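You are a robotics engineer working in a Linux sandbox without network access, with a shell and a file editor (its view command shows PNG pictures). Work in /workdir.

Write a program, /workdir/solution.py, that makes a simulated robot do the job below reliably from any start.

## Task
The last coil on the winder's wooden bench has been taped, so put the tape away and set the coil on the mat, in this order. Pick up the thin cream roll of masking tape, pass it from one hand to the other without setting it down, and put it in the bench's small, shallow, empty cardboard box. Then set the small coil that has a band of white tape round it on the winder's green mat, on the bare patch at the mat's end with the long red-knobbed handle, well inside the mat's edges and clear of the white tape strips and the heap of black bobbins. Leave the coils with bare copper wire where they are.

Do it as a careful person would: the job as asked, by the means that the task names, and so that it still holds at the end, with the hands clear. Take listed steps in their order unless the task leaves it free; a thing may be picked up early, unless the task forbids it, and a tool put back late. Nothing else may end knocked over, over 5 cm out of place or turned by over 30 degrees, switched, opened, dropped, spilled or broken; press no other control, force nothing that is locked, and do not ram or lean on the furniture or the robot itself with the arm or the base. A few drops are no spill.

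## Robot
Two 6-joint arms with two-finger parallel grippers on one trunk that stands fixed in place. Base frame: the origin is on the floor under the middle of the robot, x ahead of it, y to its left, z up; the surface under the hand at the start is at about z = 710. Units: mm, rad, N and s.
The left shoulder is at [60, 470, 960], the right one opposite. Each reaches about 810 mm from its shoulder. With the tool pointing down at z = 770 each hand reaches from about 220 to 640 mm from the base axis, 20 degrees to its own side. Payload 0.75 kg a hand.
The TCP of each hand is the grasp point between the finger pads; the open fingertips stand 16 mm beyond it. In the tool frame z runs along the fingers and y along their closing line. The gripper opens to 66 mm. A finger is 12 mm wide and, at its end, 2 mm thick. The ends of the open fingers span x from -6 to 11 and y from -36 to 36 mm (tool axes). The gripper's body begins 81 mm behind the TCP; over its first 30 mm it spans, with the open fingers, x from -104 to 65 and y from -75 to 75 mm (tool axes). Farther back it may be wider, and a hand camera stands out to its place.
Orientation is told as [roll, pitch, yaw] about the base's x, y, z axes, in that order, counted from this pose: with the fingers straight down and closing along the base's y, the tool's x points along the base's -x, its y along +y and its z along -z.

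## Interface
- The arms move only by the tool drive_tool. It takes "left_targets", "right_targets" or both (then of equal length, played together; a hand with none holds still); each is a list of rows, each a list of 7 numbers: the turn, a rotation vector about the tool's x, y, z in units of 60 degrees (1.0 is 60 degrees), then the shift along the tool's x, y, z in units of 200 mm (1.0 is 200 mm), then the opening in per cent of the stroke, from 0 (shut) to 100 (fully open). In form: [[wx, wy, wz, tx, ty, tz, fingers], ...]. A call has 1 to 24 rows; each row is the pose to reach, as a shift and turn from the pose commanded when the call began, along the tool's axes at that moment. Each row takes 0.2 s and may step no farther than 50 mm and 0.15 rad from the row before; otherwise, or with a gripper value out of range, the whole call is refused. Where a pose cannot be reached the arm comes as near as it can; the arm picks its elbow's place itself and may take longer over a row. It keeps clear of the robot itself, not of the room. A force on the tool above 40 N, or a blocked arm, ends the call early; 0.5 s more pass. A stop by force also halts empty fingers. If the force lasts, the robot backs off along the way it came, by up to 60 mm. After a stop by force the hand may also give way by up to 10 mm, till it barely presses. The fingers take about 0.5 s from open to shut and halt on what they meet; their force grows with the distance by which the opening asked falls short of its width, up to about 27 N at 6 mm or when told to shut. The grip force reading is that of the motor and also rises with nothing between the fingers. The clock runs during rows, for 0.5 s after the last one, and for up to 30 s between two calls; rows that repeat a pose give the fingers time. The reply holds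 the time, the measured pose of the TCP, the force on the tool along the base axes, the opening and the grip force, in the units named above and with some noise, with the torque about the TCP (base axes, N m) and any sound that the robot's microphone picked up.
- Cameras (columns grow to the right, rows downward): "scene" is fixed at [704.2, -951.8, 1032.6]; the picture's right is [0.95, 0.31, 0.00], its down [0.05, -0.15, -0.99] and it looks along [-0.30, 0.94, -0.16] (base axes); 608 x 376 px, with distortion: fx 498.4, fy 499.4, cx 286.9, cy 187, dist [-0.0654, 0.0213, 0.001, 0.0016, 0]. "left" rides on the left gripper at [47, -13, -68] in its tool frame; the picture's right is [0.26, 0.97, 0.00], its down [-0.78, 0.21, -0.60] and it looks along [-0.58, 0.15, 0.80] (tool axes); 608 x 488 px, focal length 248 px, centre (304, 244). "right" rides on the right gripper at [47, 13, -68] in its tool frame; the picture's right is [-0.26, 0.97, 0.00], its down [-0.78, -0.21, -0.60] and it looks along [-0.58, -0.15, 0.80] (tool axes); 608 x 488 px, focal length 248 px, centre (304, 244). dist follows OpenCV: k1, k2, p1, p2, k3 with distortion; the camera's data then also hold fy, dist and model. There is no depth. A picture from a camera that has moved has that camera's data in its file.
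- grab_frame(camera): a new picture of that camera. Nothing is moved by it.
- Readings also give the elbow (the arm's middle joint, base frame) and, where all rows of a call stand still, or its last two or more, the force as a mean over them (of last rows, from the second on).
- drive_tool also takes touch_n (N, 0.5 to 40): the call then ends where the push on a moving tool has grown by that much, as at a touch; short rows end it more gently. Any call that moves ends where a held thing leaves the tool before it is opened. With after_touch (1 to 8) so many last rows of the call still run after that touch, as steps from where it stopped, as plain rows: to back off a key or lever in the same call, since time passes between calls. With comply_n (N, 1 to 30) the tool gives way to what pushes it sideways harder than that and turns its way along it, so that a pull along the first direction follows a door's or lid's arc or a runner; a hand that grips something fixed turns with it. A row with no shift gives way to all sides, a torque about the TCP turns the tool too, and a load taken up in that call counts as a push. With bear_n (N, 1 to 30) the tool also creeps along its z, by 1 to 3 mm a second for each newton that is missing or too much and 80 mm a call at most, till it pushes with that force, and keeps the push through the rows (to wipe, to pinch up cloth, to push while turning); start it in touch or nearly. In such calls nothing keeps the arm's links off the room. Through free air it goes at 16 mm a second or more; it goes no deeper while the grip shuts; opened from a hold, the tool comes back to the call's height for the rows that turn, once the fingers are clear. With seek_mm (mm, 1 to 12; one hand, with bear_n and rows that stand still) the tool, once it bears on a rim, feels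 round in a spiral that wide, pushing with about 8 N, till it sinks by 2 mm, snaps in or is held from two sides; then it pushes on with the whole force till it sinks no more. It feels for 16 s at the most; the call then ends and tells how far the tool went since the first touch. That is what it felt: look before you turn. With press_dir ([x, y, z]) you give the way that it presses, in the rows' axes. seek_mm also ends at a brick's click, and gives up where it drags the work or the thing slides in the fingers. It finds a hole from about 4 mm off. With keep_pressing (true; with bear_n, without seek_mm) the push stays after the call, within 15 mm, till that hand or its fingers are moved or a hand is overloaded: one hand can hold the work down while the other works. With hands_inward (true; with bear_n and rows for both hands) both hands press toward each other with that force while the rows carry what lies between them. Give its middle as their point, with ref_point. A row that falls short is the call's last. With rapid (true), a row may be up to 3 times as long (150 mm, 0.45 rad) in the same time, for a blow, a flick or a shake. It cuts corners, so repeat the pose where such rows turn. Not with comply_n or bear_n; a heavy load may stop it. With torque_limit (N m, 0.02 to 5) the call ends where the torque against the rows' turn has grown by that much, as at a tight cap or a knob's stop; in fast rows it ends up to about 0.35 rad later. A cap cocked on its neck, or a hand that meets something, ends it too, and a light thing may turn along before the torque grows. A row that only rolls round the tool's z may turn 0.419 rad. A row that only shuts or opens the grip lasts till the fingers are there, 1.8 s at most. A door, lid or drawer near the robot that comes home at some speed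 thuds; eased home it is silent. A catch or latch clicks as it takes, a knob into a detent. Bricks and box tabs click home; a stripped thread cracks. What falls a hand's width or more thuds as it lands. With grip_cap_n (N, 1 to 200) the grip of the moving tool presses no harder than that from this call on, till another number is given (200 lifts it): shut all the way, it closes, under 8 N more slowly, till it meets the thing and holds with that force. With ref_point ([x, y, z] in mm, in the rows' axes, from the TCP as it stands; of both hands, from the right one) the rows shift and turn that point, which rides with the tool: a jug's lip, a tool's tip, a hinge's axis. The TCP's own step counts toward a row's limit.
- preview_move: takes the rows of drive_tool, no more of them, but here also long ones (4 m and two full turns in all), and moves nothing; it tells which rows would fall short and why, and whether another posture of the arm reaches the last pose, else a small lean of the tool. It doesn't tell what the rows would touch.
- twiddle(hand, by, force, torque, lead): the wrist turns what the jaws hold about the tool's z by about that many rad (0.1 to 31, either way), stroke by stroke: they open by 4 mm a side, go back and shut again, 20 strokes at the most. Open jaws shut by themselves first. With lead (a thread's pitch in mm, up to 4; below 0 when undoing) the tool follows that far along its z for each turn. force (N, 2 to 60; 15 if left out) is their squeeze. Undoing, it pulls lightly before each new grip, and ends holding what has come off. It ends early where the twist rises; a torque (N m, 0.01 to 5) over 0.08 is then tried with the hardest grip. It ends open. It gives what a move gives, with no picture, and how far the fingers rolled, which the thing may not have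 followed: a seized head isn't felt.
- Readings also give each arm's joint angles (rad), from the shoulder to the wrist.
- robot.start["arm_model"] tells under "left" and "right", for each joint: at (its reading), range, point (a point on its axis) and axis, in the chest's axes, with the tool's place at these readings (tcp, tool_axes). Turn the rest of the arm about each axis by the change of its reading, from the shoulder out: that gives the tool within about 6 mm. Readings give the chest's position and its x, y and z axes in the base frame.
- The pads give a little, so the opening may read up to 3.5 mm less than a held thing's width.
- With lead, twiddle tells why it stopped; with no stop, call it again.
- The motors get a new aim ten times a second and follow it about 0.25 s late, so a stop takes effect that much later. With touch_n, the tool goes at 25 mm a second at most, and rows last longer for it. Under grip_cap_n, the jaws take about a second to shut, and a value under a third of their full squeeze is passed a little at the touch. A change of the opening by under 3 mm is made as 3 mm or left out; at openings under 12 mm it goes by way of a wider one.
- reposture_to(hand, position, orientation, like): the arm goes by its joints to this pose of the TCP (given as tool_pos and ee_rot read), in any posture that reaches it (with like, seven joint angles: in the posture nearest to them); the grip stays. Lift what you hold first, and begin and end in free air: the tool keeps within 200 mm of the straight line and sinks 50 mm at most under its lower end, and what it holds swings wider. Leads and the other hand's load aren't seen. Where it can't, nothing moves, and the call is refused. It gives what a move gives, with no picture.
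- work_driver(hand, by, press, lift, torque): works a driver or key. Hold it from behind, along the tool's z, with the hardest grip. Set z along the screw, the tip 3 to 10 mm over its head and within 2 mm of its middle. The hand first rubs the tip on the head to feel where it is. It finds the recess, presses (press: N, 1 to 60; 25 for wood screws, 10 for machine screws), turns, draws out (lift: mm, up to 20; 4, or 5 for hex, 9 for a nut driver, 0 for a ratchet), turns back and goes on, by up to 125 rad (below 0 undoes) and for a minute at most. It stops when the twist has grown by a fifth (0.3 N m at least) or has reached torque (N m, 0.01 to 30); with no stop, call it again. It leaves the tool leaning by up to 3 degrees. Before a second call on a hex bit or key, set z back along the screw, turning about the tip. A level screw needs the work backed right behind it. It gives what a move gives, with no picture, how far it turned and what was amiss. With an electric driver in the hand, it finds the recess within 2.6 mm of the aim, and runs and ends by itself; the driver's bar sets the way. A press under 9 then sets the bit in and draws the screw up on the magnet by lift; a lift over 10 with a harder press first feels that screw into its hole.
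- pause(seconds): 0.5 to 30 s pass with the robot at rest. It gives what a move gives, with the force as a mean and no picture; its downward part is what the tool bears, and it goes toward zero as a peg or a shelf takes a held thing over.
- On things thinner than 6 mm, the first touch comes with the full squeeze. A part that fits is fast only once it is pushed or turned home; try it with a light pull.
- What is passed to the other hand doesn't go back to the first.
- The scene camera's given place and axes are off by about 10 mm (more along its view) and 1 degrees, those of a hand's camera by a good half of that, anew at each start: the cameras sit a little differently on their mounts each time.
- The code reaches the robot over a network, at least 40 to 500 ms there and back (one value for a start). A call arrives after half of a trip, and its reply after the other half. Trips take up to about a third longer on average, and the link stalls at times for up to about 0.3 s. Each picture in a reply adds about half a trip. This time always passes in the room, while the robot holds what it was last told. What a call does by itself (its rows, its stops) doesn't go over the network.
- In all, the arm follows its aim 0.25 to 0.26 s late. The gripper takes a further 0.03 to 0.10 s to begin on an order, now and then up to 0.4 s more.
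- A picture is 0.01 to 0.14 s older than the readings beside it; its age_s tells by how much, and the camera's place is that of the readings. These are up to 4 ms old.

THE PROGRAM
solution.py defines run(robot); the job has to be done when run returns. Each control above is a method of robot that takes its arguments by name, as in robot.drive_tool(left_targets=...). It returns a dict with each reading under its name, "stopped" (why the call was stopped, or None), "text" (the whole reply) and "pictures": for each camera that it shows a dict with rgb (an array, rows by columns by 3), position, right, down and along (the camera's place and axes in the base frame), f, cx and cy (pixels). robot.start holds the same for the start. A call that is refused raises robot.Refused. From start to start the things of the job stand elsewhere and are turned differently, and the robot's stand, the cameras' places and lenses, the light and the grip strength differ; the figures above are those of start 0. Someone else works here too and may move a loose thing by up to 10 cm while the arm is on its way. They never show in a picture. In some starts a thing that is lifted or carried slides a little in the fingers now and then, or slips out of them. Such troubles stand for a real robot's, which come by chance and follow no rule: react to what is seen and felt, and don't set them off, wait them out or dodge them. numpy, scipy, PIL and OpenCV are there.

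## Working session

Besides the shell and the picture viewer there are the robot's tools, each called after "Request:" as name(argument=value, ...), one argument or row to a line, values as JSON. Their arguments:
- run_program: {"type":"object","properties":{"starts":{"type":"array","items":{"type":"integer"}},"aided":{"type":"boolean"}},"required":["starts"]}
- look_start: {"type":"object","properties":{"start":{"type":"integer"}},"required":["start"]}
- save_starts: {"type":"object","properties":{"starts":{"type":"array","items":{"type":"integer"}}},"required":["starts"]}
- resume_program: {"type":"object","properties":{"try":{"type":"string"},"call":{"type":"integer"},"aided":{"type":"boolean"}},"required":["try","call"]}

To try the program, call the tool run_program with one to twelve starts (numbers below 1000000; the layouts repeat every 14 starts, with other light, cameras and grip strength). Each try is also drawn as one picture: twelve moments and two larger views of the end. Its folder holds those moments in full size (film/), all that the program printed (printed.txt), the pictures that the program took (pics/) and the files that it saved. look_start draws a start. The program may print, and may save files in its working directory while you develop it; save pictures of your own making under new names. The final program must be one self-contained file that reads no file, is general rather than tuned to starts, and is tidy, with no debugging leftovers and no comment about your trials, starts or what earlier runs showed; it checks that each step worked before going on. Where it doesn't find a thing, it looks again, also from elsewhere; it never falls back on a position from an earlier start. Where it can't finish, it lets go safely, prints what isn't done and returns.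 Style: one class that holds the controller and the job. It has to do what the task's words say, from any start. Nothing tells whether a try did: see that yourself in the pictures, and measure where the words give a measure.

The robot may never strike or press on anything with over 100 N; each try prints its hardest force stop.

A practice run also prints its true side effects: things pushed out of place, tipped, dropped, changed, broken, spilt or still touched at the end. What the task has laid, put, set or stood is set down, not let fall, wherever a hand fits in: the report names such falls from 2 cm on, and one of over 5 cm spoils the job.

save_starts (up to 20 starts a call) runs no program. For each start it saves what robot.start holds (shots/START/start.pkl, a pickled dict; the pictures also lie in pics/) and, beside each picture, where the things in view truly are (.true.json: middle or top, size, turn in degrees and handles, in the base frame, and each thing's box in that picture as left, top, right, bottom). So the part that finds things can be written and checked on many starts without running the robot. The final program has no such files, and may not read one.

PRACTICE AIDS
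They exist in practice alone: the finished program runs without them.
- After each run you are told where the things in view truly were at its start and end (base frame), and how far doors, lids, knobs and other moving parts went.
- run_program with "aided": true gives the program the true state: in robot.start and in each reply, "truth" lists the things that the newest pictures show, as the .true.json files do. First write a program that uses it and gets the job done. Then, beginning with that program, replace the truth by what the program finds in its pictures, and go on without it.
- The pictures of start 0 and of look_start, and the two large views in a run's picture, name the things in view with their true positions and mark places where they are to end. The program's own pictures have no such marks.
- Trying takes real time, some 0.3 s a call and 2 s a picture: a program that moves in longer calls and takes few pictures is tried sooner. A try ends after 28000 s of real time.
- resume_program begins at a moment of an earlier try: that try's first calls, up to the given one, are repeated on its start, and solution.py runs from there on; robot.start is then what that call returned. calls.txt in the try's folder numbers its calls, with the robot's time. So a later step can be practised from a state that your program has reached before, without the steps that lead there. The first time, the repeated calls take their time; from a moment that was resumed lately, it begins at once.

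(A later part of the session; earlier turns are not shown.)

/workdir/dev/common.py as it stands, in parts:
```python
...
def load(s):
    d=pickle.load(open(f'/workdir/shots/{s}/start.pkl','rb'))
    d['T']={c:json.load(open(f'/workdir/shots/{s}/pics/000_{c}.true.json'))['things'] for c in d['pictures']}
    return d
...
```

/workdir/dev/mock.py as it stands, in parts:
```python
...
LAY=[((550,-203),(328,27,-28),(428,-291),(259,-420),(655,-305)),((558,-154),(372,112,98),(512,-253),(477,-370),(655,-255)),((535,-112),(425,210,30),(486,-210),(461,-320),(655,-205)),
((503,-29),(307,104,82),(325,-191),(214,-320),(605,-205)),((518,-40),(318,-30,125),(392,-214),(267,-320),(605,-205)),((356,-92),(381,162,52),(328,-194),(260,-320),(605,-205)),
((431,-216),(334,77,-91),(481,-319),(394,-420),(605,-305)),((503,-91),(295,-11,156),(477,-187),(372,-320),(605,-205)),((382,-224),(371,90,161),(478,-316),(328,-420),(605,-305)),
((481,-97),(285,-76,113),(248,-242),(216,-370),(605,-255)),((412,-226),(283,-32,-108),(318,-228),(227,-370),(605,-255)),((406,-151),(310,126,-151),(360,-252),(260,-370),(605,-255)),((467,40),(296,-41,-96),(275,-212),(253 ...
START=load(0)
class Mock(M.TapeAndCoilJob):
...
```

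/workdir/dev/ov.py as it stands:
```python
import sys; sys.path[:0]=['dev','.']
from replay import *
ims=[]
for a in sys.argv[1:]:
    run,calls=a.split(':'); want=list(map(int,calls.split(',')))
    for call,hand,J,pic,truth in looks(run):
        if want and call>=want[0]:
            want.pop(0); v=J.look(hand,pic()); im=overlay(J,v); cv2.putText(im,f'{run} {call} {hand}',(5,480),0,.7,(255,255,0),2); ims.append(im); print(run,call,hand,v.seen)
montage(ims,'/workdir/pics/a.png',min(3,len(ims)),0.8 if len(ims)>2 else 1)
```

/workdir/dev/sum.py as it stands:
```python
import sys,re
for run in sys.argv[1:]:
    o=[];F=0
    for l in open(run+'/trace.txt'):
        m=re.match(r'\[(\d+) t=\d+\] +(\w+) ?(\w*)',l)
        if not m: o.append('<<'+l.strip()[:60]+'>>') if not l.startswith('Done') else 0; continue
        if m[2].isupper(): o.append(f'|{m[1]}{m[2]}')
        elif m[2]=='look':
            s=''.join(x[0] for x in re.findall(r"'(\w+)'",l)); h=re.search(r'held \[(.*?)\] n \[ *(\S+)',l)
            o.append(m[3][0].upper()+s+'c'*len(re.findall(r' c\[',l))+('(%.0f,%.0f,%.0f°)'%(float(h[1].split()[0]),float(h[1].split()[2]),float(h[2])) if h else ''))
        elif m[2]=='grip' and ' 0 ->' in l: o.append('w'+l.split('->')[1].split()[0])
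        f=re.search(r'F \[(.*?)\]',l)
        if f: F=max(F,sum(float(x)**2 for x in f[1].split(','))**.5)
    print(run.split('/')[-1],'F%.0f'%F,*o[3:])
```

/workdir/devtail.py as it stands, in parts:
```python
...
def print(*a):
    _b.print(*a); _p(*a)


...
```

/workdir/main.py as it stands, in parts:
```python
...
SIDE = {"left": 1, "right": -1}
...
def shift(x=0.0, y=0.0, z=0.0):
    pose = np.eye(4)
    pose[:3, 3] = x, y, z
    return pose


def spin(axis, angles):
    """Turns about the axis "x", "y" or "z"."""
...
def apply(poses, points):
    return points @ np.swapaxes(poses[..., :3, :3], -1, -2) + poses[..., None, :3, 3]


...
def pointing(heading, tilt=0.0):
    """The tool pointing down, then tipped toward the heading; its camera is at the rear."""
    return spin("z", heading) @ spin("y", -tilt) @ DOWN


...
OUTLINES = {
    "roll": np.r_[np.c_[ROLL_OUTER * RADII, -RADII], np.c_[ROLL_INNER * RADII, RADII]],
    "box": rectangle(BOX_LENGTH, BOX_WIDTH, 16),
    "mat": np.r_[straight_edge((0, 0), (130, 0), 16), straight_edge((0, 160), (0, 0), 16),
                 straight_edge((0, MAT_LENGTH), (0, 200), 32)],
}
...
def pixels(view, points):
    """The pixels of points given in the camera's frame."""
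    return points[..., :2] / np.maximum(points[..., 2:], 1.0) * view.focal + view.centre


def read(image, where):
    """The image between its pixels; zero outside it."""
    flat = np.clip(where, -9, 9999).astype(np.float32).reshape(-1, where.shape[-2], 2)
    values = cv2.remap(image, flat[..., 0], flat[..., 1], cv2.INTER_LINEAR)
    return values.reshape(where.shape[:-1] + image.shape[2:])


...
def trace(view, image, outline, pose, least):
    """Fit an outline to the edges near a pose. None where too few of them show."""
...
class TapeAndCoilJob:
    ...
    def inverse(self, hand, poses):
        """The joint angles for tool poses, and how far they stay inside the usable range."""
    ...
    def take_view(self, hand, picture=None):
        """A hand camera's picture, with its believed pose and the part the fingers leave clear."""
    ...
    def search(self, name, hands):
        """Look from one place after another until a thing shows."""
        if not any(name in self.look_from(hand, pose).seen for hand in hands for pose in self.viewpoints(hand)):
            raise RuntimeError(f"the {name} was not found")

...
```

Request:
run_program(
  starts=[21,2,4,6,8,9,11,13],
  aided=true,
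)

```text
start 21: the program ran to its end; ended at 378 s after 138 calls; force stops 1, the hardest at 40 N; side effects: spare box was pushed out of place; picture: runs/020_start21/film.png
truly, at the start (base frame, mm): started masking tape roll middle [503.0, -91.0, 714.0], turned -75.0 degrees; empty packing box middle [295.0, -11.0, 745.0], turned 156.0 degrees; taped coil middle [477.0, -187.0, 719.0], turned 167.0 degrees; green mat top [605.0, -205.0, 800.0], turned -90.0 degrees; loosely wound reject coil middle [372.0, -320.0, 719.0], turned -90.0 degrees; wound coil middle [648.0, -226.0, 937.0], turned -90.0 degrees; tape strip middle [557.0, 30.0, 800.0], turned -86.0 degrees; tape strip middle [559.0, 44.0, 800.0], turned -86.0 degrees; tape strip middle [559.0, 59.0, 800.0], turned -86.0 degrees; tape strip middle [557.0, 15.0, 800.0], turned -86.0 degrees; tape strip middle [560.0, 0.0, 800.0], turned -86.0 degrees; tape strip middle [559.0, -13.0, 800.0], turned -87.0 degrees; tape strip length middle [569.0, 31.0, 800.0], turned to -0.1 degrees (shut 0.0, open 110.0); wound coil middle [648.0, 74.0, 937.0], turned -90.0 degrees; tape strip length middle [570.0, 16.0, 800.0], turned to -0.1 degrees (shut 0.0, open 110.0); tape strip middle [560.0, -29.0, 800.0], turned -87.0 degrees
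truly, at the end (base frame, mm): started masking tape roll middle [297.0, -125.0, 718.0], turned 106.0 degrees; empty packing box middle [301.0, -125.0, 745.0], turned 163.0 degrees; taped coil middle [603.0, -221.0, 809.0], turned 63.0 degrees; green mat top [605.0, -205.0, 800.0], turned -90.0 degrees; loosely wound reject coil middle [372.0, -320.0, 719.0], turned -90.0 degrees; wound coil middle [648.0, 274.0, 937.0], turned -90.0 degrees; wound coil middle [648.0, -226.0, 937.0], turned -90.0 degrees; tape strip middle [559.0, 176.0, 800.0], turned -86.0 degrees; tape strip length middle [572.0, 192.0, 800.0], turned to -0.1 degrees (shut 0.0, open 110.0); tape strip middle [557.0, 162.0, 800.0], turned -87.0 degrees; brown scrap box middle [553.0, 456.0, 780.0], turned -86.0 degrees; turret clamp lever middle [672.0, 370.0, 914.0], turned to -0.0 degrees (shut 0.0, open 55.0); tape strip length middle [571.0, 177.0, 800.0], turned to -0.1 degrees (shut 0.0, open 110.0); tape strip length middle [584.0, 192.0, 800.0], turned to 0.1 degrees (shut 0.0, open 110.0); wound coil middle [648.0, 174.0, 937.0], turned -90.0 degrees; tape strip length middle [569.0, 163.0, 800.0], turned to -0.1 degrees (shut 0.0, open 110.0)
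truly, parts that move: tape strip length turns from 0 (shut) to 110 (open) degrees: -0.1 at the start, -0.1 to -0.1 on the way, -0.1 at the end; tape strip length turns from 0 (shut) to 110 (open) degrees: -0.1 at the start, -0.1 to -0.1 on the way, -0.1 at the end; turret clamp lever turns from 0 (shut) to 55 (open) degrees: -0 at the start, -0 to -0 on the way, -0 at the end; emergency stop knob slides from 0 (shut) to 7 (open) mm: 0 at the start, 0 to 0 on the way, 0 at the end; tape strip length turns from 0 (shut) to 110 (open) degrees: -0.1 at the start, -0.1 to -0.1 on the way, -0.1 at the end; tape strip length turns from 0 (shut) to 110 (open) degrees: -0.1 at the start, -0.1 to -0.1 on the way, -0.1 at the end; tape strip length turns from 0 (shut) to 110 (open) degrees: -0.1 at the start, -0.1 to -0.1 on the way, -0.1 at the end; tape strip length turns from 0 (shut) to 110 (open) degrees: -0.1 at the start, -0.1 to -0.1 on the way, -0.1 at the end
Trouble: the right hand was stopped: stopped in row 14 (right hand): the force on the tool passed its limit at 40 N (the readings are from after the stop); the commanded pose is now the measured one
Trouble: the coil is no longer as it was
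Done: the tape is in the box and the taped coil is on the mat.

start 2: the program ran to its end; ended at 277 s after 108 calls; force stops 0; side effects: none; picture: runs/020_start2/film.png
truly, at the start (base frame, mm): started masking tape roll middle [535.0, -112.0, 714.0], turned 73.0 degrees; empty packing box middle [425.0, 210.0, 745.0], turned 30.0 degrees; taped coil middle [486.0, -210.0, 719.0], turned 12.0 degrees; green mat top [655.0, -205.0, 800.0], turned -90.0 degrees; wound coil middle [698.0, -226.0, 937.0], turned -90.0 degrees; loosely wound reject coil middle [461.0, -320.0, 719.0], turned -90.0 degrees; wound coil middle [698.0, -126.0, 937.0], turned -90.0 degrees; wound coil middle [698.0, -26.0, 937.0], turned -90.0 degrees; tape strip middle [606.0, 132.0, 800.0], turned -87.0 degrees; tape strip middle [607.0, 88.0, 800.0], turned -87.0 degrees; tape strip middle [610.0, 117.0, 800.0], turned -87.0 degrees; tape strip middle [609.0, 73.0, 800.0], turned -86.0 degrees; tape strip middle [608.0, 147.0, 800.0], turned -87.0 degrees; tape strip middle [607.0, 162.0, 800.0], turned -87.0 degrees; tape strip middle [609.0, 59.0, 800.0], turned -86.0 degrees; tape strip middle [609.0, 44.0, 800.0], turned -86.0 degrees
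truly, at the end (base frame, mm): started masking tape roll middle [438.0, 213.0, 718.0], turned 137.0 degrees; empty packing box middle [425.0, 210.0, 745.0], turned 30.0 degrees; taped coil middle [645.0, -217.0, 809.0], turned -107.0 degrees; green mat top [655.0, -205.0, 800.0], turned -90.0 degrees; loosely wound reject coil middle [461.0, -320.0, 719.0], turned -90.0 degrees; tape strip middle [607.0, 263.0, 800.0], turned -86.0 degrees; tape strip middle [609.0, 249.0, 800.0], turned -86.0 degrees; tape strip middle [610.0, 234.0, 800.0], turned -86.0 degrees; tape strip length middle [619.0, 264.0, 800.0], turned to -0.1 degrees (shut 0.0, open 110.0); tape strip middle [609.0, 220.0, 800.0], turned -86.0 degrees; tape strip length middle [621.0, 250.0, 800.0], turned to -0.1 degrees (shut 0.0, open 110.0); tape strip middle [608.0, 206.0, 800.0], turned -86.0 degrees; tape strip length middle [622.0, 235.0, 800.0], turned to -0.1 degrees (shut 0.0, open 110.0); tape strip length middle [631.0, 265.0, 800.0], turned to 0.1 degrees (shut 0.0, open 110.0); tape strip length middle [621.0, 221.0, 800.0], turned to -0.1 degrees (shut 0.0, open 110.0); tape strip middle [609.0, 191.0, 800.0], turned -86.0 degrees
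truly, parts that move: tape strip length turns from 0 (shut) to 110 (open) degrees: -0.1 at the start, -0.1 to -0.1 on the way, -0.1 at the end; tape strip length turns from 0 (shut) to 110 (open) degrees: -0.1 at the start, -0.1 to -0.1 on the way, -0.1 at the end; tape strip length turns from 0 (shut) to 110 (open) degrees: -0.1 at the start, -0.1 to -0.1 on the way, -0.1 at the end; tape strip length turns from 0 (shut) to 110 (open) degrees: 0.1 at the start, 0.1 to 0.1 on the way, 0.1 at the end; tape strip length turns from 0 (shut) to 110 (open) degrees: -0.1 at the start, -0.1 to -0.1 on the way, -0.1 at the end; tape strip length turns from 0 (shut) to 110 (open) degrees: -0.1 at the start, -0.1 to -0.1 on the way, -0.1 at the end; tape strip length turns from 0 (shut) to 110 (open) degrees: -0.1 at the start, -0.1 to -0.1 on the way, -0.1 at the end; tape strip length turns from 0 (shut) to 110 (open) degrees: 0.1 at the start, 0.1 to 0.1 on the way, 0.1 at the end
Trouble: the coil is no longer as it was
Done: the tape is in the box and the taped coil is on the mat.

start 4: the program ran to its end; ended at 288 s after 112 calls; force stops 0; side effects: none; picture: runs/020_start4/film.png
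truly, at the start (base frame, mm): started masking tape roll middle [518.0, -40.0, 714.0], turned 99.0 degrees; empty packing box middle [318.0, -30.0, 745.0], turned 125.0 degrees; taped coil middle [392.0, -214.0, 719.0], turned 23.0 degrees; green mat top [605.0, -205.0, 800.0], turned -90.0 degrees; tape strip middle [557.0, 30.0, 800.0], turned -86.0 degrees; tape strip middle [559.0, 59.0, 800.0], turned -86.0 degrees; tape strip middle [559.0, 44.0, 800.0], turned -86.0 degrees; tape strip middle [559.0, 73.0, 800.0], turned -86.0 degrees; tape strip middle [557.0, 88.0, 800.0], turned -87.0 degrees; tape strip middle [557.0, 15.0, 800.0], turned -86.0 degrees; tape strip middle [558.0, 103.0, 800.0], turned -87.0 degrees; tape strip middle [560.0, 0.0, 800.0], turned -86.0 degrees; tape strip middle [560.0, 117.0, 800.0], turned -87.0 degrees; tape strip middle [556.0, 132.0, 800.0], turned -87.0 degrees; tape strip middle [559.0, -13.0, 800.0], turned -87.0 degrees; tape strip length middle [569.0, 31.0, 800.0], turned to -0.1 degrees (shut 0.0, open 110.0)
truly, at the end (base frame, mm): started masking tape roll middle [322.0, -33.0, 718.0], turned 87.0 degrees; empty packing box middle [318.0, -30.0, 745.0], turned 125.0 degrees; taped coil middle [595.0, -214.0, 809.0], turned -121.0 degrees; green mat top [605.0, -205.0, 800.0], turned -90.0 degrees; wound coil middle [648.0, -226.0, 937.0], turned -90.0 degrees; wound coil middle [648.0, 274.0, 937.0], turned -90.0 degrees; loosely wound reject coil middle [267.0, -320.0, 719.0], turned -90.0 degrees; tape strip middle [559.0, 176.0, 800.0], turned -86.0 degrees; tape strip middle [557.0, 162.0, 800.0], turned -87.0 degrees; wound coil middle [648.0, 174.0, 937.0], turned -90.0 degrees; tape strip length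 middle [569.0, 163.0, 800.0], turned to -0.1 degrees (shut 0.0, open 110.0); tape strip middle [557.0, -125.0, 800.0], turned -85.0 degrees; tape strip middle [558.0, 147.0, 800.0], turned -87.0 degrees; tape strip length middle [581.0, 163.0, 800.0], turned to 0.1 degrees (shut 0.0, open 110.0); wound coil middle [648.0, -126.0, 937.0], turned -90.0 degrees; tape strip length middle [570.0, -124.0, 800.0], turned to -0.1 degrees (shut 0.0, open 110.0)
truly, parts that move: tape strip length turns from 0 (shut) to 110 (open) degrees: -0.1 at the start, -0.1 to -0.1 on the way, -0.1 at the end; tape strip length turns from 0 (shut) to 110 (open) degrees: -0.1 at the start, -0.1 to -0.1 on the way, -0.1 at the end; turret clamp lever turns from 0 (shut) to 55 (open) degrees: -0 at the start, -0 to -0 on the way, -0 at the end; tape strip length turns from 0 (shut) to 110 (open) degrees: -0.1 at the start, -0.1 to -0.1 on the way, -0.1 at the end; tape strip length turns from 0 (shut) to 110 (open) degrees: 0.1 at the start, 0.1 to 0.1 on the way, 0.1 at the end; tape strip length turns from 0 (shut) to 110 (open) degrees: -0.1 at the start, -0.1 to -0.1 on the way, -0.1 at the end; tape strip length turns from 0 (shut) to 110 (open) degrees: -0.1 at the start, -0.1 to -0.1 on the way, -0.1 at the end; tape strip length turns from 0 (shut) to 110 (open) degrees: 0.1 at the start, 0.1 to 0.1 on the way, 0.1 at the end
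Trouble: the coil is no longer as it was
Done: the tape is in the box and the taped coil is on the mat.

start 6: the program ran to its end; ended at 268 s after 103 calls; force stops 0; side effects: none; picture: runs/020_start6/film.png
truly, at the start (base frame, mm): started masking tape roll middle [431.0, -216.0, 714.0], turned 70.0 degrees; empty packing box middle [334.0, 77.0, 745.0], turned -91.0 degrees; taped coil middle [481.0, -319.0, 719.0], turned -166.0 degrees; green mat top [605.0, -305.0, 800.0], turned -90.0 degrees; tape strip middle [557.0, -12.0, 800.0], turned -87.0 degrees; tape strip middle [558.0, 3.0, 800.0], turned -87.0 degrees; tape strip middle [559.0, -27.0, 800.0], turned -86.0 degrees; tape strip middle [556.0, 32.0, 800.0], turned -87.0 degrees; tape strip middle [559.0, -41.0, 800.0], turned -86.0 degrees; tape strip middle [560.0, 17.0, 800.0], turned -87.0 degrees; tape strip middle [559.0, -56.0, 800.0], turned -86.0 degrees; tape strip middle [557.0, -70.0, 800.0], turned -86.0 degrees; tape strip middle [558.0, 47.0, 800.0], turned -87.0 degrees; tape strip length middle [569.0, -11.0, 800.0], turned to -0.1 degrees (shut 0.0, open 110.0); tape strip middle [557.0, 62.0, 800.0], turned -87.0 degrees; tape strip length middle [570.0, 4.0, 800.0], turned to -0.1 degrees (shut 0.0, open 110.0)
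truly, at the end (base frame, mm): started masking tape roll middle [333.0, 86.0, 718.0], turned 160.0 degrees; empty packing box middle [334.0, 77.0, 745.0], turned -91.0 degrees; taped coil middle [594.0, -324.0, 809.0], turned -134.0 degrees; green mat top [605.0, -305.0, 800.0], turned -90.0 degrees; wound coil middle [648.0, -326.0, 937.0], turned -90.0 degrees; tape strip middle [557.0, -225.0, 800.0], turned -85.0 degrees; brown scrap box middle [553.0, 356.0, 780.0], turned -86.0 degrees; wound coil middle [648.0, -226.0, 937.0], turned -90.0 degrees; tape strip length middle [570.0, -224.0, 800.0], turned to -0.1 degrees (shut 0.0, open 110.0); tape strip middle [558.0, -203.0, 800.0], turned -85.0 degrees; loosely wound reject coil middle [394.0, -420.0, 719.0], turned -90.0 degrees; tape strip length middle [582.0, -223.0, 800.0], turned to 0.1 degrees (shut 0.0, open 110.0); tape strip length middle [570.0, -202.0, 800.0], turned to -0.1 degrees (shut 0.0, open 110.0); tape strip length middle [582.0, -201.0, 800.0], turned to 0.1 degrees (shut 0.0, open 110.0); tape strip length middle [593.0, -222.0, 800.0], turned to 0.0 degrees (shut 0.0, open 110.0); tape strip middle [557.0, 163.0, 800.0], turned -86.0 degrees
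truly, parts that move: tape strip length turns from 0 (shut) to 110 (open) degrees: -0.1 at the start, -0.1 to -0.1 on the way, -0.1 at the end; tape strip length turns from 0 (shut) to 110 (open) degrees: -0.1 at the start, -0.1 to -0.1 on the way, -0.1 at the end; turret clamp lever turns from 0 (shut) to 55 (open) degrees: -0 at the start, -0 to -0 on the way, -0 at the end; emergency stop knob slides from 0 (shut) to 7 (open) mm: 0 at the start, 0 to 0 on the way, 0 at the end; yellow reset button slides from 0 (shut) to 4 (open) mm: -0 at the start, -0 to -0 on the way, -0 at the end; tape strip length turns from 0 (shut) to 110 (open) degrees: -0.1 at the start, -0.1 to -0.1 on the way, -0.1 at the end; tape strip length turns from 0 (shut) to 110 (open) degrees: 0 at the start, 0 to 0 on the way, 0 at the end; tape strip length turns from 0 (shut) to 110 (open) degrees: -0.1 at the start, -0.1 to -0.1 on the way, -0.1 at the end
Trouble: the coil is no longer as it was
Done: the tape is in the box and the taped coil is on the mat.

start 8: the program ran to its end; ended at 274 s after 102 calls; force stops 0; side effects: none; picture: runs/020_start8/film.png
truly, at the start (base frame, mm): started masking tape roll middle [382.0, -224.0, 714.0], turned -155.0 degrees; empty packing box middle [371.0, 90.0, 745.0], turned 161.0 degrees; taped coil middle [478.0, -316.0, 719.0], turned -5.0 degrees; green mat top [605.0, -305.0, 800.0], turned -90.0 degrees; loosely wound reject coil middle [328.0, -420.0, 719.0], turned -90.0 degrees; wound coil middle [648.0, -326.0, 937.0], turned -90.0 degrees; wound coil middle [648.0, -226.0, 937.0], turned -90.0 degrees; wound coil middle [648.0, 74.0, 937.0], turned -90.0 degrees; wound coil middle [648.0, -26.0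, 937.0], turned -90.0 degrees; tape strip middle [557.0, -70.0, 800.0], turned -86.0 degrees; tape strip middle [557.0, -85.0, 800.0], turned -86.0 degrees; tape strip middle [560.0, -100.0, 800.0], turned -86.0 degrees; wound coil middle [648.0, 174.0, 937.0], turned -90.0 degrees; wound coil middle [648.0, -126.0, 937.0], turned -90.0 degrees; tape strip length middle [572.0, -128.0, 800.0], turned to -0.1 degrees (shut 0.0, open 110.0); tape strip length middle [584.0, -112.0, 800.0], turned to 0.1 degrees (shut 0.0, open 110.0)
truly, at the end (base frame, mm): started masking tape roll middle [379.0, 88.0, 718.0], turned -82.0 degrees; empty packing box middle [371.0, 90.0, 745.0], turned 161.0 degrees; taped coil middle [594.0, -317.0, 809.0], turned -19.0 degrees; green mat top [605.0, -305.0, 800.0], turned -90.0 degrees; wound coil middle [648.0, -326.0, 937.0], turned -90.0 degrees; tape strip middle [557.0, -225.0, 800.0], turned -85.0 degrees; wound coil middle [648.0, -226.0, 937.0], turned -90.0 degrees; tape strip length middle [570.0, -224.0, 800.0], turned to -0.1 degrees (shut 0.0, open 110.0); brown scrap box middle [553.0, 356.0, 780.0], turned -86.0 degrees; tape strip middle [558.0, -203.0, 800.0], turned -85.0 degrees; tape strip length middle [582.0, -223.0, 800.0], turned to 0.1 degrees (shut 0.0, open 110.0); tape strip length middle [570.0, -202.0, 800.0], turned to -0.1 degrees (shut 0.0, open 110.0); loosely wound reject coil middle [328.0, -420.0, 719.0], turned -90.0 degrees; tape strip length middle [582.0, -201.0, 800.0], turned to 0.1 degrees (shut 0.0, open 110.0); tape strip length middle [593.0, -222.0, 800.0], turned to 0.0 degrees (shut 0.0, open 110.0); tape strip length middle [594.0, -200.0, 800.0], turned to -0.0 degrees (shut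 0.0, open 110.0)
truly, parts that move: tape strip length turns from 0 (shut) to 110 (open) degrees: -0.1 at the start, -0.1 to -0.1 on the way, -0.1 at the end; tape strip length turns from 0 (shut) to 110 (open) degrees: 0.1 at the start, 0.1 to 0.1 on the way, 0.1 at the end; turret clamp lever turns from 0 (shut) to 55 (open) degrees: -0 at the start, -0 to -0 on the way, -0 at the end; emergency stop knob slides from 0 (shut) to 7 (open) mm: 0 at the start, 0 to 0 on the way, 0 at the end; green start button slides from 0 (shut) to 4 (open) mm: -0 at the start, -0 to -0 on the way, -0 at the end; tape strip length turns from 0 (shut) to 110 (open) degrees: -0.1 at the start, -0.1 to -0.1 on the way, -0.1 at the end; tape strip length turns from 0 (shut) to 110 (open) degrees: -0.1 at the start, -0.1 to -0.1 on the way, -0.1 at the end; tape strip length turns from 0 (shut) to 110 (open) degrees: 0.1 at the start, 0.1 to 0.1 on the way, 0.1 at the end
Trouble: the coil is no longer as it was
Done: the tape is in the box and the taped coil is on the mat.

start 9: the program ran to its end; ended at 324 s after 123 calls; force stops 0; side effects: none; picture: runs/020_start9/film.png
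truly, at the start (base frame, mm): started masking tape roll middle [481.0, -97.0, 714.0], turned 1.0 degrees; empty packing box middle [285.0, -75.0, 745.0], turned 113.0 degrees; taped coil middle [248.0, -242.0, 719.0], turned 50.0 degrees; green mat top [605.0, -255.0, 800.0], turned -90.0 degrees; tape strip middle [557.0, -20.0, 800.0], turned -86.0 degrees; tape strip middle [559.0, -6.0, 800.0], turned -86.0 degrees; tape strip middle [557.0, -35.0, 800.0], turned -86.0 degrees; tape strip middle [559.0, 9.0, 800.0], turned -86.0 degrees; tape strip middle [559.0, 23.0, 800.0], turned -86.0 degrees; tape strip middle [557.0, 39.0, 800.0], turned -87.0 degrees; tape strip middle [560.0, -49.0, 800.0], turned -86.0 degrees; wound coil middle [648.0, -276.0, 937.0], turned -90.0 degrees; tape strip middle [559.0, -63.0, 800.0], turned -87.0 degrees; tape strip middle [558.0, 54.0, 800.0], turned -87.0 degrees; tape strip length middle [569.0, -19.0, 800.0], turned to -0.1 degrees (shut 0.0, open 110.0); tape strip middle [560.0, -78.0, 800.0], turned -87.0 degrees
truly, at the end (base frame, mm): started masking tape roll middle [270.0, -75.0, 718.0], turned 147.0 degrees; empty packing box middle [285.0, -75.0, 745.0], turned 114.0 degrees; taped coil middle [595.0, -265.0, 809.0], turned -121.0 degrees; green mat top [605.0, -255.0, 800.0], turned -90.0 degrees; wound coil middle [648.0, -276.0, 937.0], turned -90.0 degrees; tape strip middle [557.0, 213.0, 800.0], turned -86.0 degrees; brown scrap box middle [553.0, 406.0, 780.0], turned -86.0 degrees; tape strip middle [559.0, 199.0, 800.0], turned -86.0 degrees; tape strip length middle [569.0, 214.0, 800.0], turned to -0.1 degrees (shut 0.0, open 110.0); wound coil middle [648.0, 224.0, 937.0], turned -90.0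 degrees; tape strip middle [560.0, 185.0, 800.0], turned -86.0 degrees; tape strip length middle [571.0, 200.0, 800.0], turned to -0.1 degrees (shut 0.0, open 110.0); tape strip length middle [581.0, 215.0, 800.0], turned to 0.1 degrees (shut 0.0, open 110.0); wound coil middle [648.0, -176.0, 937.0], turned -90.0 degrees; turret clamp lever middle [672.0, 320.0, 914.0], turned to -0.0 degrees (shut 0.0, open 55.0); loosely wound reject coil middle [216.0, -370.0, 719.0], turned -90.0 degrees
truly, parts that move: tape strip length turns from 0 (shut) to 110 (open) degrees: -0.1 at the start, -0.1 to 0 on the way, -0.1 at the end; tape strip length turns from 0 (shut) to 110 (open) degrees: -0.1 at the start, -0.1 to -0.1 on the way, -0.1 at the end; turret clamp lever turns from 0 (shut) to 55 (open) degrees: -0 at the start, -0 to -0 on the way, -0 at the end; tape strip length turns from 0 (shut) to 110 (open) degrees: 0.1 at the start, 0.1 to 0.1 on the way, 0.1 at the end; tape strip length turns from 0 (shut) to 110 (open) degrees: -0.1 at the start, -0.1 to -0.1 on the way, -0.1 at the end; tape strip length turns from 0 (shut) to 110 (open) degrees: 0 at the start, 0 to 0 on the way, 0 at the end; tape strip length turns from 0 (shut) to 110 (open) degrees: 0.1 at the start, 0.1 to 0.1 on the way, 0.1 at the end; tape strip length turns from 0 (shut) to 110 (open) degrees: -0.1 at the start, -0.1 to -0.1 on the way, -0.1 at the end
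Trouble: the left hand was stopped: stopped in row 23 (left hand): the held thing left the tool; the commanded pose is now the measured one
Trouble: there is no free way to the roll
Trouble: the coil is no longer as it was
Done: the tape is in the box and the taped coil is on the mat.

start 11: the program ran to its end; ended at 348 s after 129 calls; force stops 0; side effects: none; picture: runs/020_start11/film.png
truly, at the start (base frame, mm): started masking tape roll middle [412.0, -226.0, 714.0], turned -159.0 degrees; empty packing box middle [283.0, -32.0, 745.0], turned -108.0 degrees; taped coil middle [318.0, -228.0, 719.0], turned -157.0 degrees; green mat top [605.0, -255.0, 800.0], turned -90.0 degrees; wound coil middle [648.0, -276.0, 937.0], turned -90.0 degrees; tape strip middle [557.0, -20.0, 800.0], turned -86.0 degrees; tape strip middle [557.0, -35.0, 800.0], turned -86.0 degrees; tape strip middle [559.0, -6.0, 800.0], turned -86.0 degrees; tape strip middle [559.0, 9.0, 800.0], turned -86.0 degrees; tape strip middle [560.0, -49.0, 800.0], turned -86.0 degrees; tape strip middle [559.0, 23.0, 800.0], turned -86.0 degrees; tape strip middle [559.0, -63.0, 800.0], turned -87.0 degrees; tape strip middle [557.0, 39.0, 800.0], turned -87.0 degrees; tape strip middle [560.0, -78.0, 800.0], turned -87.0 degrees; tape strip length middle [569.0, -19.0, 800.0], turned to -0.1 degrees (shut 0.0, open 110.0); tape strip length middle [570.0, -34.0, 800.0], turned to -0.1 degrees (shut 0.0, open 110.0)
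truly, at the end (base frame, mm): started masking tape roll middle [285.0, -41.0, 718.0], turned 159.0 degrees; empty packing box middle [283.0, -32.0, 745.0], turned -108.0 degrees; taped coil middle [595.0, -268.0, 809.0], turned 60.0 degrees; green mat top [605.0, -255.0, 800.0], turned -90.0 degrees; wound coil middle [648.0, -276.0, 937.0], turned -90.0 degrees; wound coil middle [648.0, 224.0, 937.0], turned -90.0 degrees; brown scrap box middle [553.0, 406.0, 780.0], turned -86.0 degrees; tape strip middle [557.0, -175.0, 800.0], turned -85.0 degrees; loosely wound reject coil middle [227.0, -370.0, 719.0], turned -90.0 degrees; turret clamp lever middle [672.0, 320.0, 914.0], turned to -0.0 degrees (shut 0.0, open 55.0); wound coil middle [648.0, -176.0, 937.0], turned -90.0 degrees; tape strip middle [558.0, -153.0, 800.0], turned -85.0 degrees; wound coil middle [648.0, 124.0, 937.0], turned -90.0 degrees; red stop button middle [691.0, 421.0, 933.0], slid to -0.0 (shut 0.0, open 4.0); tape strip length middle [569.0, 113.0, 800.0], turned to -0.1 degrees (shut 0.0, open 110.0); yellow reset button middle [680.0, 463.0, 935.0], slid to -0.0 (shut 0.0, open 4.0)
truly, parts that move: tape strip length turns from 0 (shut) to 110 (open) degrees: -0.1 at the start, -0.1 to -0.1 on the way, -0.1 at the end; tape strip length turns from 0 (shut) to 110 (open) degrees: -0.1 at the start, -0.1 to -0.1 on the way, -0.1 at the end; tape strip length turns from 0 (shut) to 110 (open) degrees: -0.1 at the start, -0.1 to -0.1 on the way, -0.1 at the end; tape strip length turns from 0 (shut) to 110 (open) degrees: 0 at the start, 0 to 0 on the way, 0 at the end; tape strip length turns from 0 (shut) to 110 (open) degrees: -0.1 at the start, -0.1 to -0.1 on the way, -0.1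 at the end; turret clamp lever turns from 0 (shut) to 55 (open) degrees: -0 at the start, -0 to -0 on the way, -0 at the end; tape strip length turns from 0 (shut) to 110 (open) degrees: -0.1 at the start, -0.1 to -0.1 on the way, -0.1 at the end; tape strip length turns from 0 (shut) to 110 (open) degrees: 0.1 at the start, 0.1 to 0.1 on the way, 0.1 at the end
Trouble: the coil is no longer as it was
Done: the tape is in the box and the taped coil is on the mat.

start 13: the program ran to its end; ended at 278 s after 107 calls; force stops 0; side effects: none; picture: runs/020_start13/film.png
truly, at the start (base frame, mm): started masking tape roll middle [467.0, 40.0, 714.0], turned 122.0 degrees; empty packing box middle [296.0, -41.0, 745.0], turned -96.0 degrees; taped coil middle [275.0, -212.0, 719.0], turned -65.0 degrees; green mat top [605.0, -205.0, 800.0], turned -90.0 degrees; tape strip middle [557.0, 88.0, 800.0], turned -87.0 degrees; tape strip middle [559.0, 59.0, 800.0], turned -86.0 degrees; tape strip middle [559.0, 73.0, 800.0], turned -86.0 degrees; tape strip middle [559.0, 44.0, 800.0], turned -86.0 degrees; tape strip middle [557.0, 30.0, 800.0], turned -86.0 degrees; tape strip middle [558.0, 103.0, 800.0], turned -87.0 degrees; tape strip middle [557.0, 15.0, 800.0], turned -86.0 degrees; tape strip middle [556.0, 132.0, 800.0], turned -87.0 degrees; tape strip length middle [569.0, 89.0, 800.0], turned to -0.1 degrees (shut 0.0, open 110.0); tape strip length middle [571.0, 59.0, 800.0], turned to -0.1 degrees (shut 0.0, open 110.0); tape strip middle [560.0, 0.0, 800.0], turned -86.0 degrees; tape strip length middle [571.0, 74.0, 800.0], turned to -0.1 degrees (shut 0.0, open 110.0)
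truly, at the end (base frame, mm): started masking tape roll middle [296.0, -35.0, 718.0], turned 104.0 degrees; empty packing box middle [296.0, -42.0, 745.0], turned -96.0 degrees; taped coil middle [593.0, -224.0, 809.0], turned 107.0 degrees; green mat top [605.0, -205.0, 800.0], turned -90.0 degrees; wound coil middle [648.0, 274.0, 937.0], turned -90.0 degrees; loosely wound reject coil middle [253.0, -320.0, 719.0], turned -90.0 degrees; wound coil middle [648.0, -226.0, 937.0], turned -90.0 degrees; wound coil middle [648.0, 174.0, 937.0], turned -90.0 degrees; brown scrap box middle [553.0, 456.0, 780.0], turned -86.0 degrees; wound coil middle [648.0, -126.0, 937.0], turned -90.0 degrees; green start button middle [704.0, 425.0, 931.0], slid to -0.0 (shut 0.0, open 4.0); tape strip middle [558.0, -103.0, 800.0], turned -85.0 degrees; tape strip length middle [582.0, -123.0, 800.0], turned to 0.1 degrees (shut 0.0, open 110.0); red stop button middle [691.0, 470.0, 933.0], slid to -0.0 (shut 0.0, open 4.0); tape strip length middle [593.0, -122.0, 800.0], turned to 0.0 degrees (shut 0.0, open 110.0); wound coil middle [648.0, 74.0, 937.0], turned -90.0 degrees
truly, parts that move: tape strip length turns from 0 (shut) to 110 (open) degrees: -0.1 at the start, -0.1 to -0.1 on the way, -0.1 at the end; tape strip length turns from 0 (shut) to 110 (open) degrees: -0.1 at the start, -0.1 to -0.1 on the way, -0.1 at the end; tape strip length turns from 0 (shut) to 110 (open) degrees: -0.1 at the start, -0.1 to -0.1 on the way, -0.1 at the end; tape strip length turns from 0 (shut) to 110 (open) degrees: -0.1 at the start, -0.1 to -0.1 on the way, -0.1 at the end; tape strip length turns from 0 (shut) to 110 (open) degrees: -0.1 at the start, -0.1 to -0.1 on the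 way, -0.1 at the end; tape strip length turns from 0 (shut) to 110 (open) degrees: -0.1 at the start, -0.1 to -0.1 on the way, -0.1 at the end; tape strip length turns from 0 (shut) to 110 (open) degrees: 0.1 at the start, 0.1 to 0.1 on the way, 0.1 at the end; tape strip length turns from 0 (shut) to 110 (open) degrees: 0 at the start, 0 to 0 on the way, 0 at the end
Trouble: the coil is no longer as it was
Done: the tape is in the box and the taped coil is on the mat.
```

```bash
cd /workdir && cat > dev/moves.py <<'E'
import pickle,sys,numpy as np
for run in sys.argv[1:]:
    s,log,sn=pickle.load(open(run+'/log.pkl','rb')); last={}
    for i,(n,k,r) in enumerate(log):
        if isinstance(r,str) or 'truth' not in r: continue
        t=r['truth']; t=t['things'] if isinstance(t,dict) else t
        for x in t:
            N=x['name']
            if N in('empty packing box',) and (N not in last or np.abs(np.subtract(x['centre'],last[N])).sum()>2):
                last[N]=x['centre']; print(i+1,r['time'],N,x['centre'],x.get('yaw'),x.get('tilt'),r['left_tool_pos'],r['right_tool_pos'])
E
python dev/moves.py runs/020_start21; sed -n 14,34p runs/020_start21/trace.txt | cut -c1-200; python dev/sum.py runs/020_start9 | cut -c1-700
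```

```text
1 1.5 empty packing box [295.0, -11.0, 745.0] 156.0 0 [350.2, 51.5, 1015.6] [381.1, -328.1, 1015.4]
12 31.4 empty packing box [351.0, -78.0, 745.0] 155.0 0 [367.8, 322.9, 1002.8] [446.7, -113.7, 793.9]
17 40.2 empty packing box [357.0, -71.0, 761.0] 154.0 11 [368.0, 322.6, 1003.2] [475.6, -51.6, 793.8]
19 45.0 empty packing box [362.0, -62.0, 773.0] 154.0 24 [367.9, 322.5, 1003.3] [480.6, -40.8, 790.7]
21 48.8 empty packing box [301.0, -125.0, 745.0] 163.0 0 [367.9, 322.5, 1003.4] [472.4, -53.6, 751.2]
SHIFT roll [-30.  -59.1]
[12 t=31]   move right [ 447.2 -115.4  795.9] miss [ 0.6  1.4 -1.9] F [11.2, 9.8, -2.1] w 66.0  
[13 t=31]   look right ['roll'] roll[-0.3  0.8  1.7] box[-55.3  69.7   1.8] mat[-3.3 -0.1  1.8] z711.8  c[ 476.5 -186.1]up/0.0/4
[14 t=34]   move right [468.6 -64.  799.7] miss [-1.2  0.   0.5] F [-4.8, -4.3, -1.7] w 66.0  
[15 t=34]   look right ['roll'] roll[-0.9  0.3  1.4] box[-55.5  69.4   1.5] mat[-3.7 -0.4  1.4] z711.5 
[16 t=37]   grip right 36 -> 36.0 0.1 F [11.5, 11.1, -1.5]
[17 t=40]   move right [477.9 -55.8 796.6] miss [ 8.7  8.8 32.7] F [-10.9, -12.0, 14.3] w 36.0  
[18 t=40]   look right ['roll'] roll[-1.   0.1  1.4] box[-61.7  62.3 -14.5]tilt11 mat[-3.9 -0.6  1.4] z711.5 
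[19 t=45]   move right [483.4 -45.4 793.6] miss [14.3 19.3 48.7] F [-0.8, 1.5, 23.5] w 36.0  
[20 t=45]   look right ['roll'] roll[-1.   0.1  1.4] box[-66.7  53.2 -26.5]tilt24 mat[-3.7 -0.6  1.4] z711.5 
Trouble: the right hand was stopped: stopped in row 14 (right hand): the force on the tool passed its limit at 40 N (the readings are from after the stop); the commanded pose is now the measured one
[22 t=50] RECOVER
[23 t=51]   grip right 50.0 -> 50.0 0.0 F [-14.7, -13.8, 4.1]
[24 t=55]   move right [462.1 -73.2 814.6] miss [ 0.  -0.5 -1.2] F [2.8, 1.9, -1.0] w 50.0  
[25 t=57]   grip right 66.0 -> 66.0 0.0 F [-2.7, -4.2, -2.1]
[25 t=57] SEARCH roll
[26 t=62]   move right [ 369.3 -320.4 1001.2] miss [-0.7 -0.4  1.2] F [2.4, 0.9, 0.2] w 66.0  
[27 t=62]   look right ['box', 'mat'] box[-1.1  1.1  1.8] mat[-4.1 -0.8  1.8] z711.8  c[ 370.8 -319.5]up/0.56/1
[28 t=66]   move right [ 380.3 -149.8  966.6] miss [ 0.3  0.2 -3.4] F [4.8, 5.3, -1.6] w 66.0  
[29 t=66]   look right ['box', 'mat', 'roll'] roll[-1.  -0.2  1.9] box[-1.4  2.1  2. ] mat[-4.1 -0.9  1.9] z712.0  c[ 475.8 -186.8]up/0.0/4 c[ 370.  -319.7]up/0.63/1
[30 t=71]   move right [ 369.4 -320.7 1002.4] miss [-0.6 -0.7  2.4] F [-8.3, -4.6, -6.9] w 66.0  
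020_start9 F16 Rmcc Rbmr L Lmr |13PICK_ROLL <<SHIFT roll [-93.1  23. ]>> Rr Rr Rr Rr w5.4 Rr(3,8,-0°) |29PASS_ROLL Lbr(2,10,-1°) Lbr(2,10,-0°) Lbrc(2,10,-0°) w5.6 |47LAY_ROLL <<SHIFT box [ 31.6 -52.3]>> Lmr(4,0,-1°) |51SEARCH Lr(4,1,-0°) Lr(4,2,-0°) Lr(4,0,0°) Lr(4,1,-0°) Lr(4,1,-1°) Lr(3,2,-4°) Rmcc(3,2,-4°) Rbm(3,2,-4°) <<Trouble: the left hand was stopped: stopped in row 23 (left >> |74RECOVER |76SEARCH Rbmrcc |80PICK_ROLL <<Trouble: there is no free way to the roll>> |80RECOVER |80SEARCH Rbmrcc Rbmr |85PICK_COIL <<SHIFT insp [28.4 -3.5]>> |85INSPECT Rcc |89INSPECT Rcc <<SHIFT coil [-56.8  21.5]>> Rc <<Trouble: the coil is no longer as it was>> |96RECOVER |96PICK_COIL |96INSPECT Rcc |99IN
```

```bash
cd /workdir && python dev/moves.py runs/012_start21; echo; for r in runs/0{08,09,10,11,12,14,16,17,18,19,20}_start*; do n=$(python dev/moves.py $r 2>/dev/null | awk -F'[][,]' 'NR==1{x=$2;y=$3} {d=sqrt(($2-x)^2+($3-y)^2); if(d>m)m=d} END{printf "%d",m}'); [ "$n" -gt 12 ] && echo $r $n; done; python dev/ov.py 020_start21:13,15,18; ls runs/020_start21/film; python - <<'E'
import sys; sys.path[:0]=['dev','.']
from replay import *
import glob
a=cv2.imread('pics/a.png'); f=sorted(glob.glob('runs/020_start21/film/*'))[1:3]
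b=np.hstack([cv2.imread(x) for x in f]); b=cv2.resize(b,(a.shape[1],int(b.shape[0]*a.shape[1]/b.shape[1]))); cv2.imwrite('pics/a.png',np.vstack([a,b]))
E
```

```text
1 1.7 empty packing box [295.0, -11.0, 745.0] 156.0 0 [350.5, 51.2, 1016.4] [381.1, -328.1, 1015.4]

runs/019_start21 93
runs/020_start21 114
020_start21 13 right {'roll'}
020_start21 15 right {'roll'}
020_start21 18 right {'roll'}
00_0s.png
01_22s.png
02_45s.png
03_71s.png
04_91s.png
05_116s.png
06_140s.png
07_174s.png
08_213s.png
09_272s.png
10_322s.png
11_378s.png
```

View /workdir/pics/a.png

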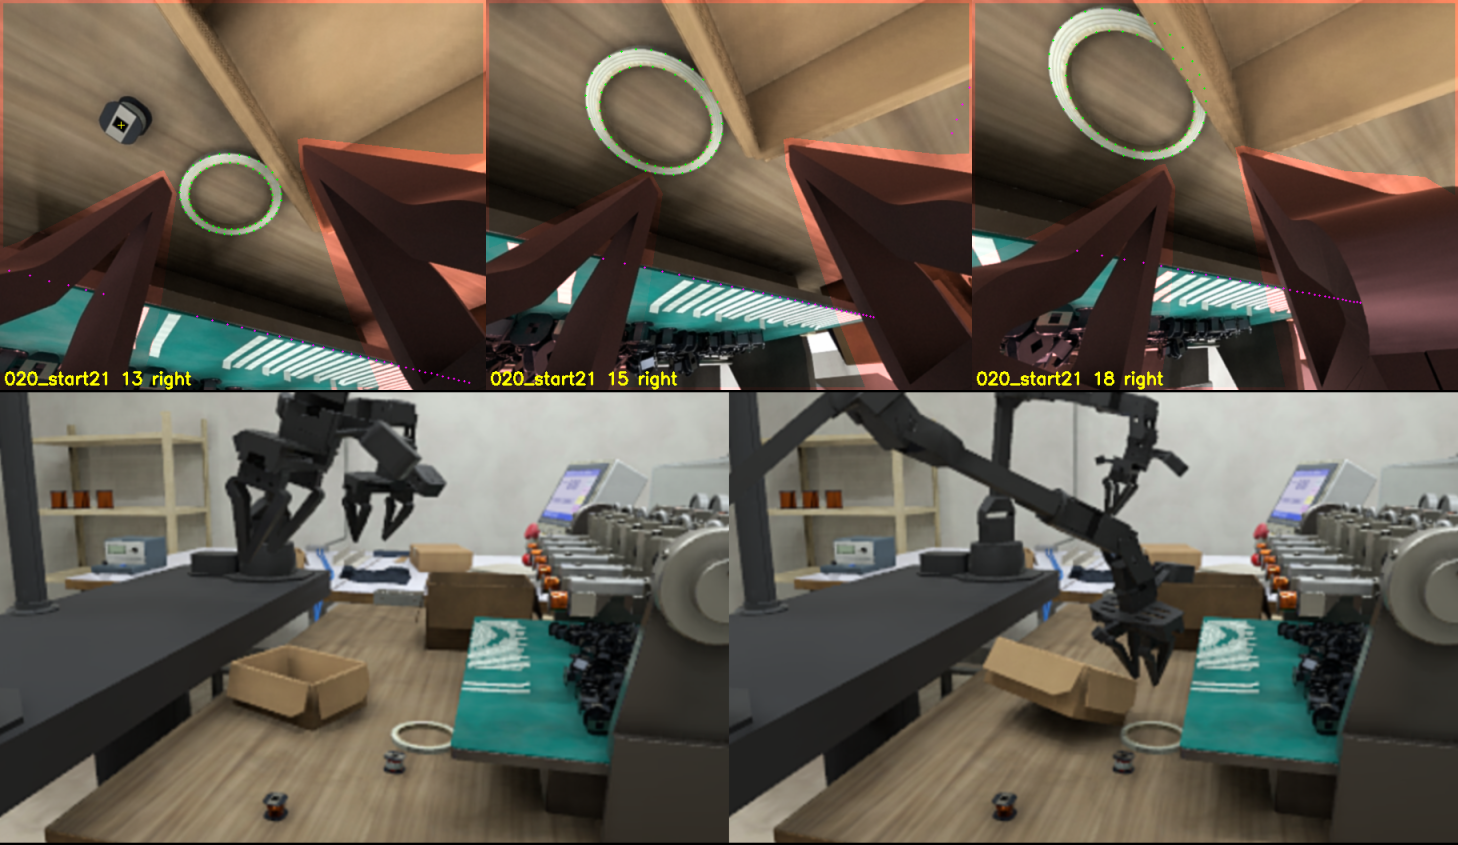

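```bash
cd /workdir && python - <<'E'
import glob,re,numpy as np
A={0:[],1:[]}
for f in glob.glob('runs/01[2-9]*/trace.txt')+glob.glob('runs/020*/trace.txt'):
    for l in open(f):
        m=re.search(r'miss \[(.*?)\].* w \S+ (T?)',l)
        if m: A[int(bool(m[2]))].append((np.linalg.norm([float(x) for x in m[1].split()]),f[5:-10],l[:75]))
for k in A:
    A[k].sort(reverse=True); print(k,len(A[k]),np.percentile([a[0] for a in A[k]],[50,90,99]))
    for a in A[k][:9]: print('  %.1f'%a[0],*a[1:])
E
cat > dev/t_watch.py <<'E'
import sys; sys.path[:0]=['dev','.']
from mock import *
from main import *
rng=np.random.default_rng(0)
J=Mock([np.array(x,float) for x in LAY[0]],rng)
V={h:TapeAndCoilJob.take_view(J,h,START['pictures'][h]) for h in SIDE}
B=[]
for L in LAY:
    for k in range(12):
        a=rng.uniform(0,6.3); d=rng.uniform(50,100)*np.array([np.cos(a),np.sin(a)])*(k>0)
        if L[1][0]+d[0]>270: B.append((L[1][1],k==0,shift(*(np.array(L[1][:2])+d),780)@spin('z',np.radians(L[1][2]))))
R=[]
for x,d,z,head,tilt in itertools.product((340,380),(170,210,250),(950,1000),(0.6,1.0,1.3,1.57),(-.5,-.65,-.8,-.95)):
    o=[]
    for h,s in SIDE.items():
        c=[];sl=9
        for y,own,b in B:
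            P=shift(x,s*max(170,s*y+d),z)@pointing(s*head,tilt); v=V[h]; cam=P@J.anchors[h+' camera'][1]; sl=min(sl,J.inverse(h,P)[1])
            c.append((read(v.clear,pixels(v,apply(inv(cam)@b,OUTLINES['box'][:,:3])))>.99).mean())
        c=np.array(c); o+=[np.mean(c>.65),np.median(c),sl]
    R.append((o,x,d,z,head,tilt))
R=[r for r in R if min(r[0][2],r[0][5])>.1]; R.sort(key=lambda r:-r[0][0]*2-r[0][3]-r[0][1]*.3)
for r in R[:14]: print(np.round(r[0],2).tolist(),r[1:])
E
python dev/t_watch.py
```

```text
0 2633 [1.75499288 3.33706436 5.14816464]
  54.3 020_start21 [19 t=45]   move right [483.4 -45.4 793.6] miss [14.3 19.3 48.7] F [-0.8, 1
  35.0 020_start21 [17 t=40]   move right [477.9 -55.8 796.6] miss [ 8.7  8.8 32.7] F [-10.9, 
  10.5 019_start21 [157 t=445]   move right [391.6 -24.  793.2] miss [ 1.1  2.5 10.1] F [0.7, 
  7.1 012_start18 [23 t=54]   move right [487.3 -69.4 767.5] miss [1.6 1.8 6.7] F [12.0, 12.8
  6.7 015_start2003 [16 t=39]   move right [ 527.8 -118.3  756.3] miss [-1.8 -2.4 -6. ] F [-0.1
  6.5 012_start23 [49 t=131]   move left [303.2 -91.6 843.3] miss [-1.5  2.2 -5.9] F [-3.6, 1
  6.4 013_start100001 [35 t=80]   move left [452.9  59.7 789.6] miss [-0.8 -0.4 -6.3] F [14.1, -1
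  6.1 015_start1012 [63 t=153]   move left [296.7 -20.9 850.7] miss [ 0.3 -1.1  6. ] F [-0.6, 1
  5.9 015_start2011 [67 t=163]   move left [296.5 -52.3 842.4] miss [-0.5 -1.8  5.6] F [-7.3, 1
1 262 [2.51395394 4.48831536 6.09521753]
  14.6 018_start0 [142 t=426]   move right [ 646.4 -314.9  829.6] miss [ 3.6  0.4 14.1] F [-2
  8.5 012_start14 [73 t=196]   move right [ 633.5 -321.   823.4] miss [ 2.2 -0.4  8.2] F [-6.
  6.6 012_start31 [91 t=233]   move right [ 594.  -213.1  823.5] miss [0.2 0.4 6.6] F [-17.6,
  5.8 013_start7777 [78 t=209]   move right [ 589.8 -211.6  822.7] miss [1.1 0.8 5.6] F [-15.7,
  5.5 015_start2006 [23 t=56]   move right [485.4 -73.2 727.9] miss [2.6 1.  4.8] F [-1.8, -1.5
  5.4 020_start11 [123 t=331]   move right [ 594.3 -263.9  819.3] miss [1.2 1.5 5.1] F [5.9, 
  5.4 015_start2003 [20 t=44]   move right [ 532.2 -113.5  732.6] miss [2.4 2.2 4.3] F [-12.2, 
  5.3 020_start2 [25 t=54]   move right [502.  -94.6 732.3] miss [2.1 1.  4.8] F [-7.2, -6.2
  5.3 012_start18 [21 t=50]   move right [484.8 -71.4 729.9] miss [0.9 1.9 4.9] F [-14.2, -13
[1.0, 1.0, 0.51, 0.99, 1.0, 0.72] (380, 210, 1000, 1.57, -0.95)
[1.0, 1.0, 0.43, 0.99, 1.0, 0.72] (380, 250, 1000, 1.57, -0.95)
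[1.0, 1.0, 0.42, 0.98, 1.0, 0.58] (340, 250, 1000, 1.57, -0.95)
[1.0, 1.0, 0.27, 0.98, 1.0, 0.52] (380, 250, 1000, 1.3, -0.95)
[0.99, 1.0, 0.5, 0.98, 1.0, 0.58] (340, 210, 1000, 1.57, -0.95)
[0.98, 1.0, 0.6, 0.99, 1.0, 0.74] (380, 170, 1000, 1.57, -0.95)
[0.98, 1.0, 0.34, 0.98, 1.0, 0.6] (380, 210, 1000, 1.3, -0.95)
[0.98, 1.0, 0.28, 0.97, 1.0, 0.54] (340, 250, 1000, 1.3, -0.95)
[1.0, 1.0, 0.64, 0.93, 1.0, 0.67] (380, 170, 950, 1.57, -0.95)
[1.0, 1.0, 0.62, 0.93, 1.0, 0.65] (380, 210, 950, 1.57, -0.95)
[1.0, 1.0, 0.54, 0.93, 1.0, 0.65] (380, 250, 950, 1.57, -0.95)
[0.97, 1.0, 0.58, 0.98, 1.0, 0.6] (340, 170, 1000, 1.57, -0.95)
[0.96, 0.98, 0.42, 0.98, 1.0, 0.67] (380, 170, 1000, 1.3, -0.95)
[1.0, 1.0, 0.5, 0.89, 1.0, 0.5] (340, 210, 950, 1.57, -0.95)
```

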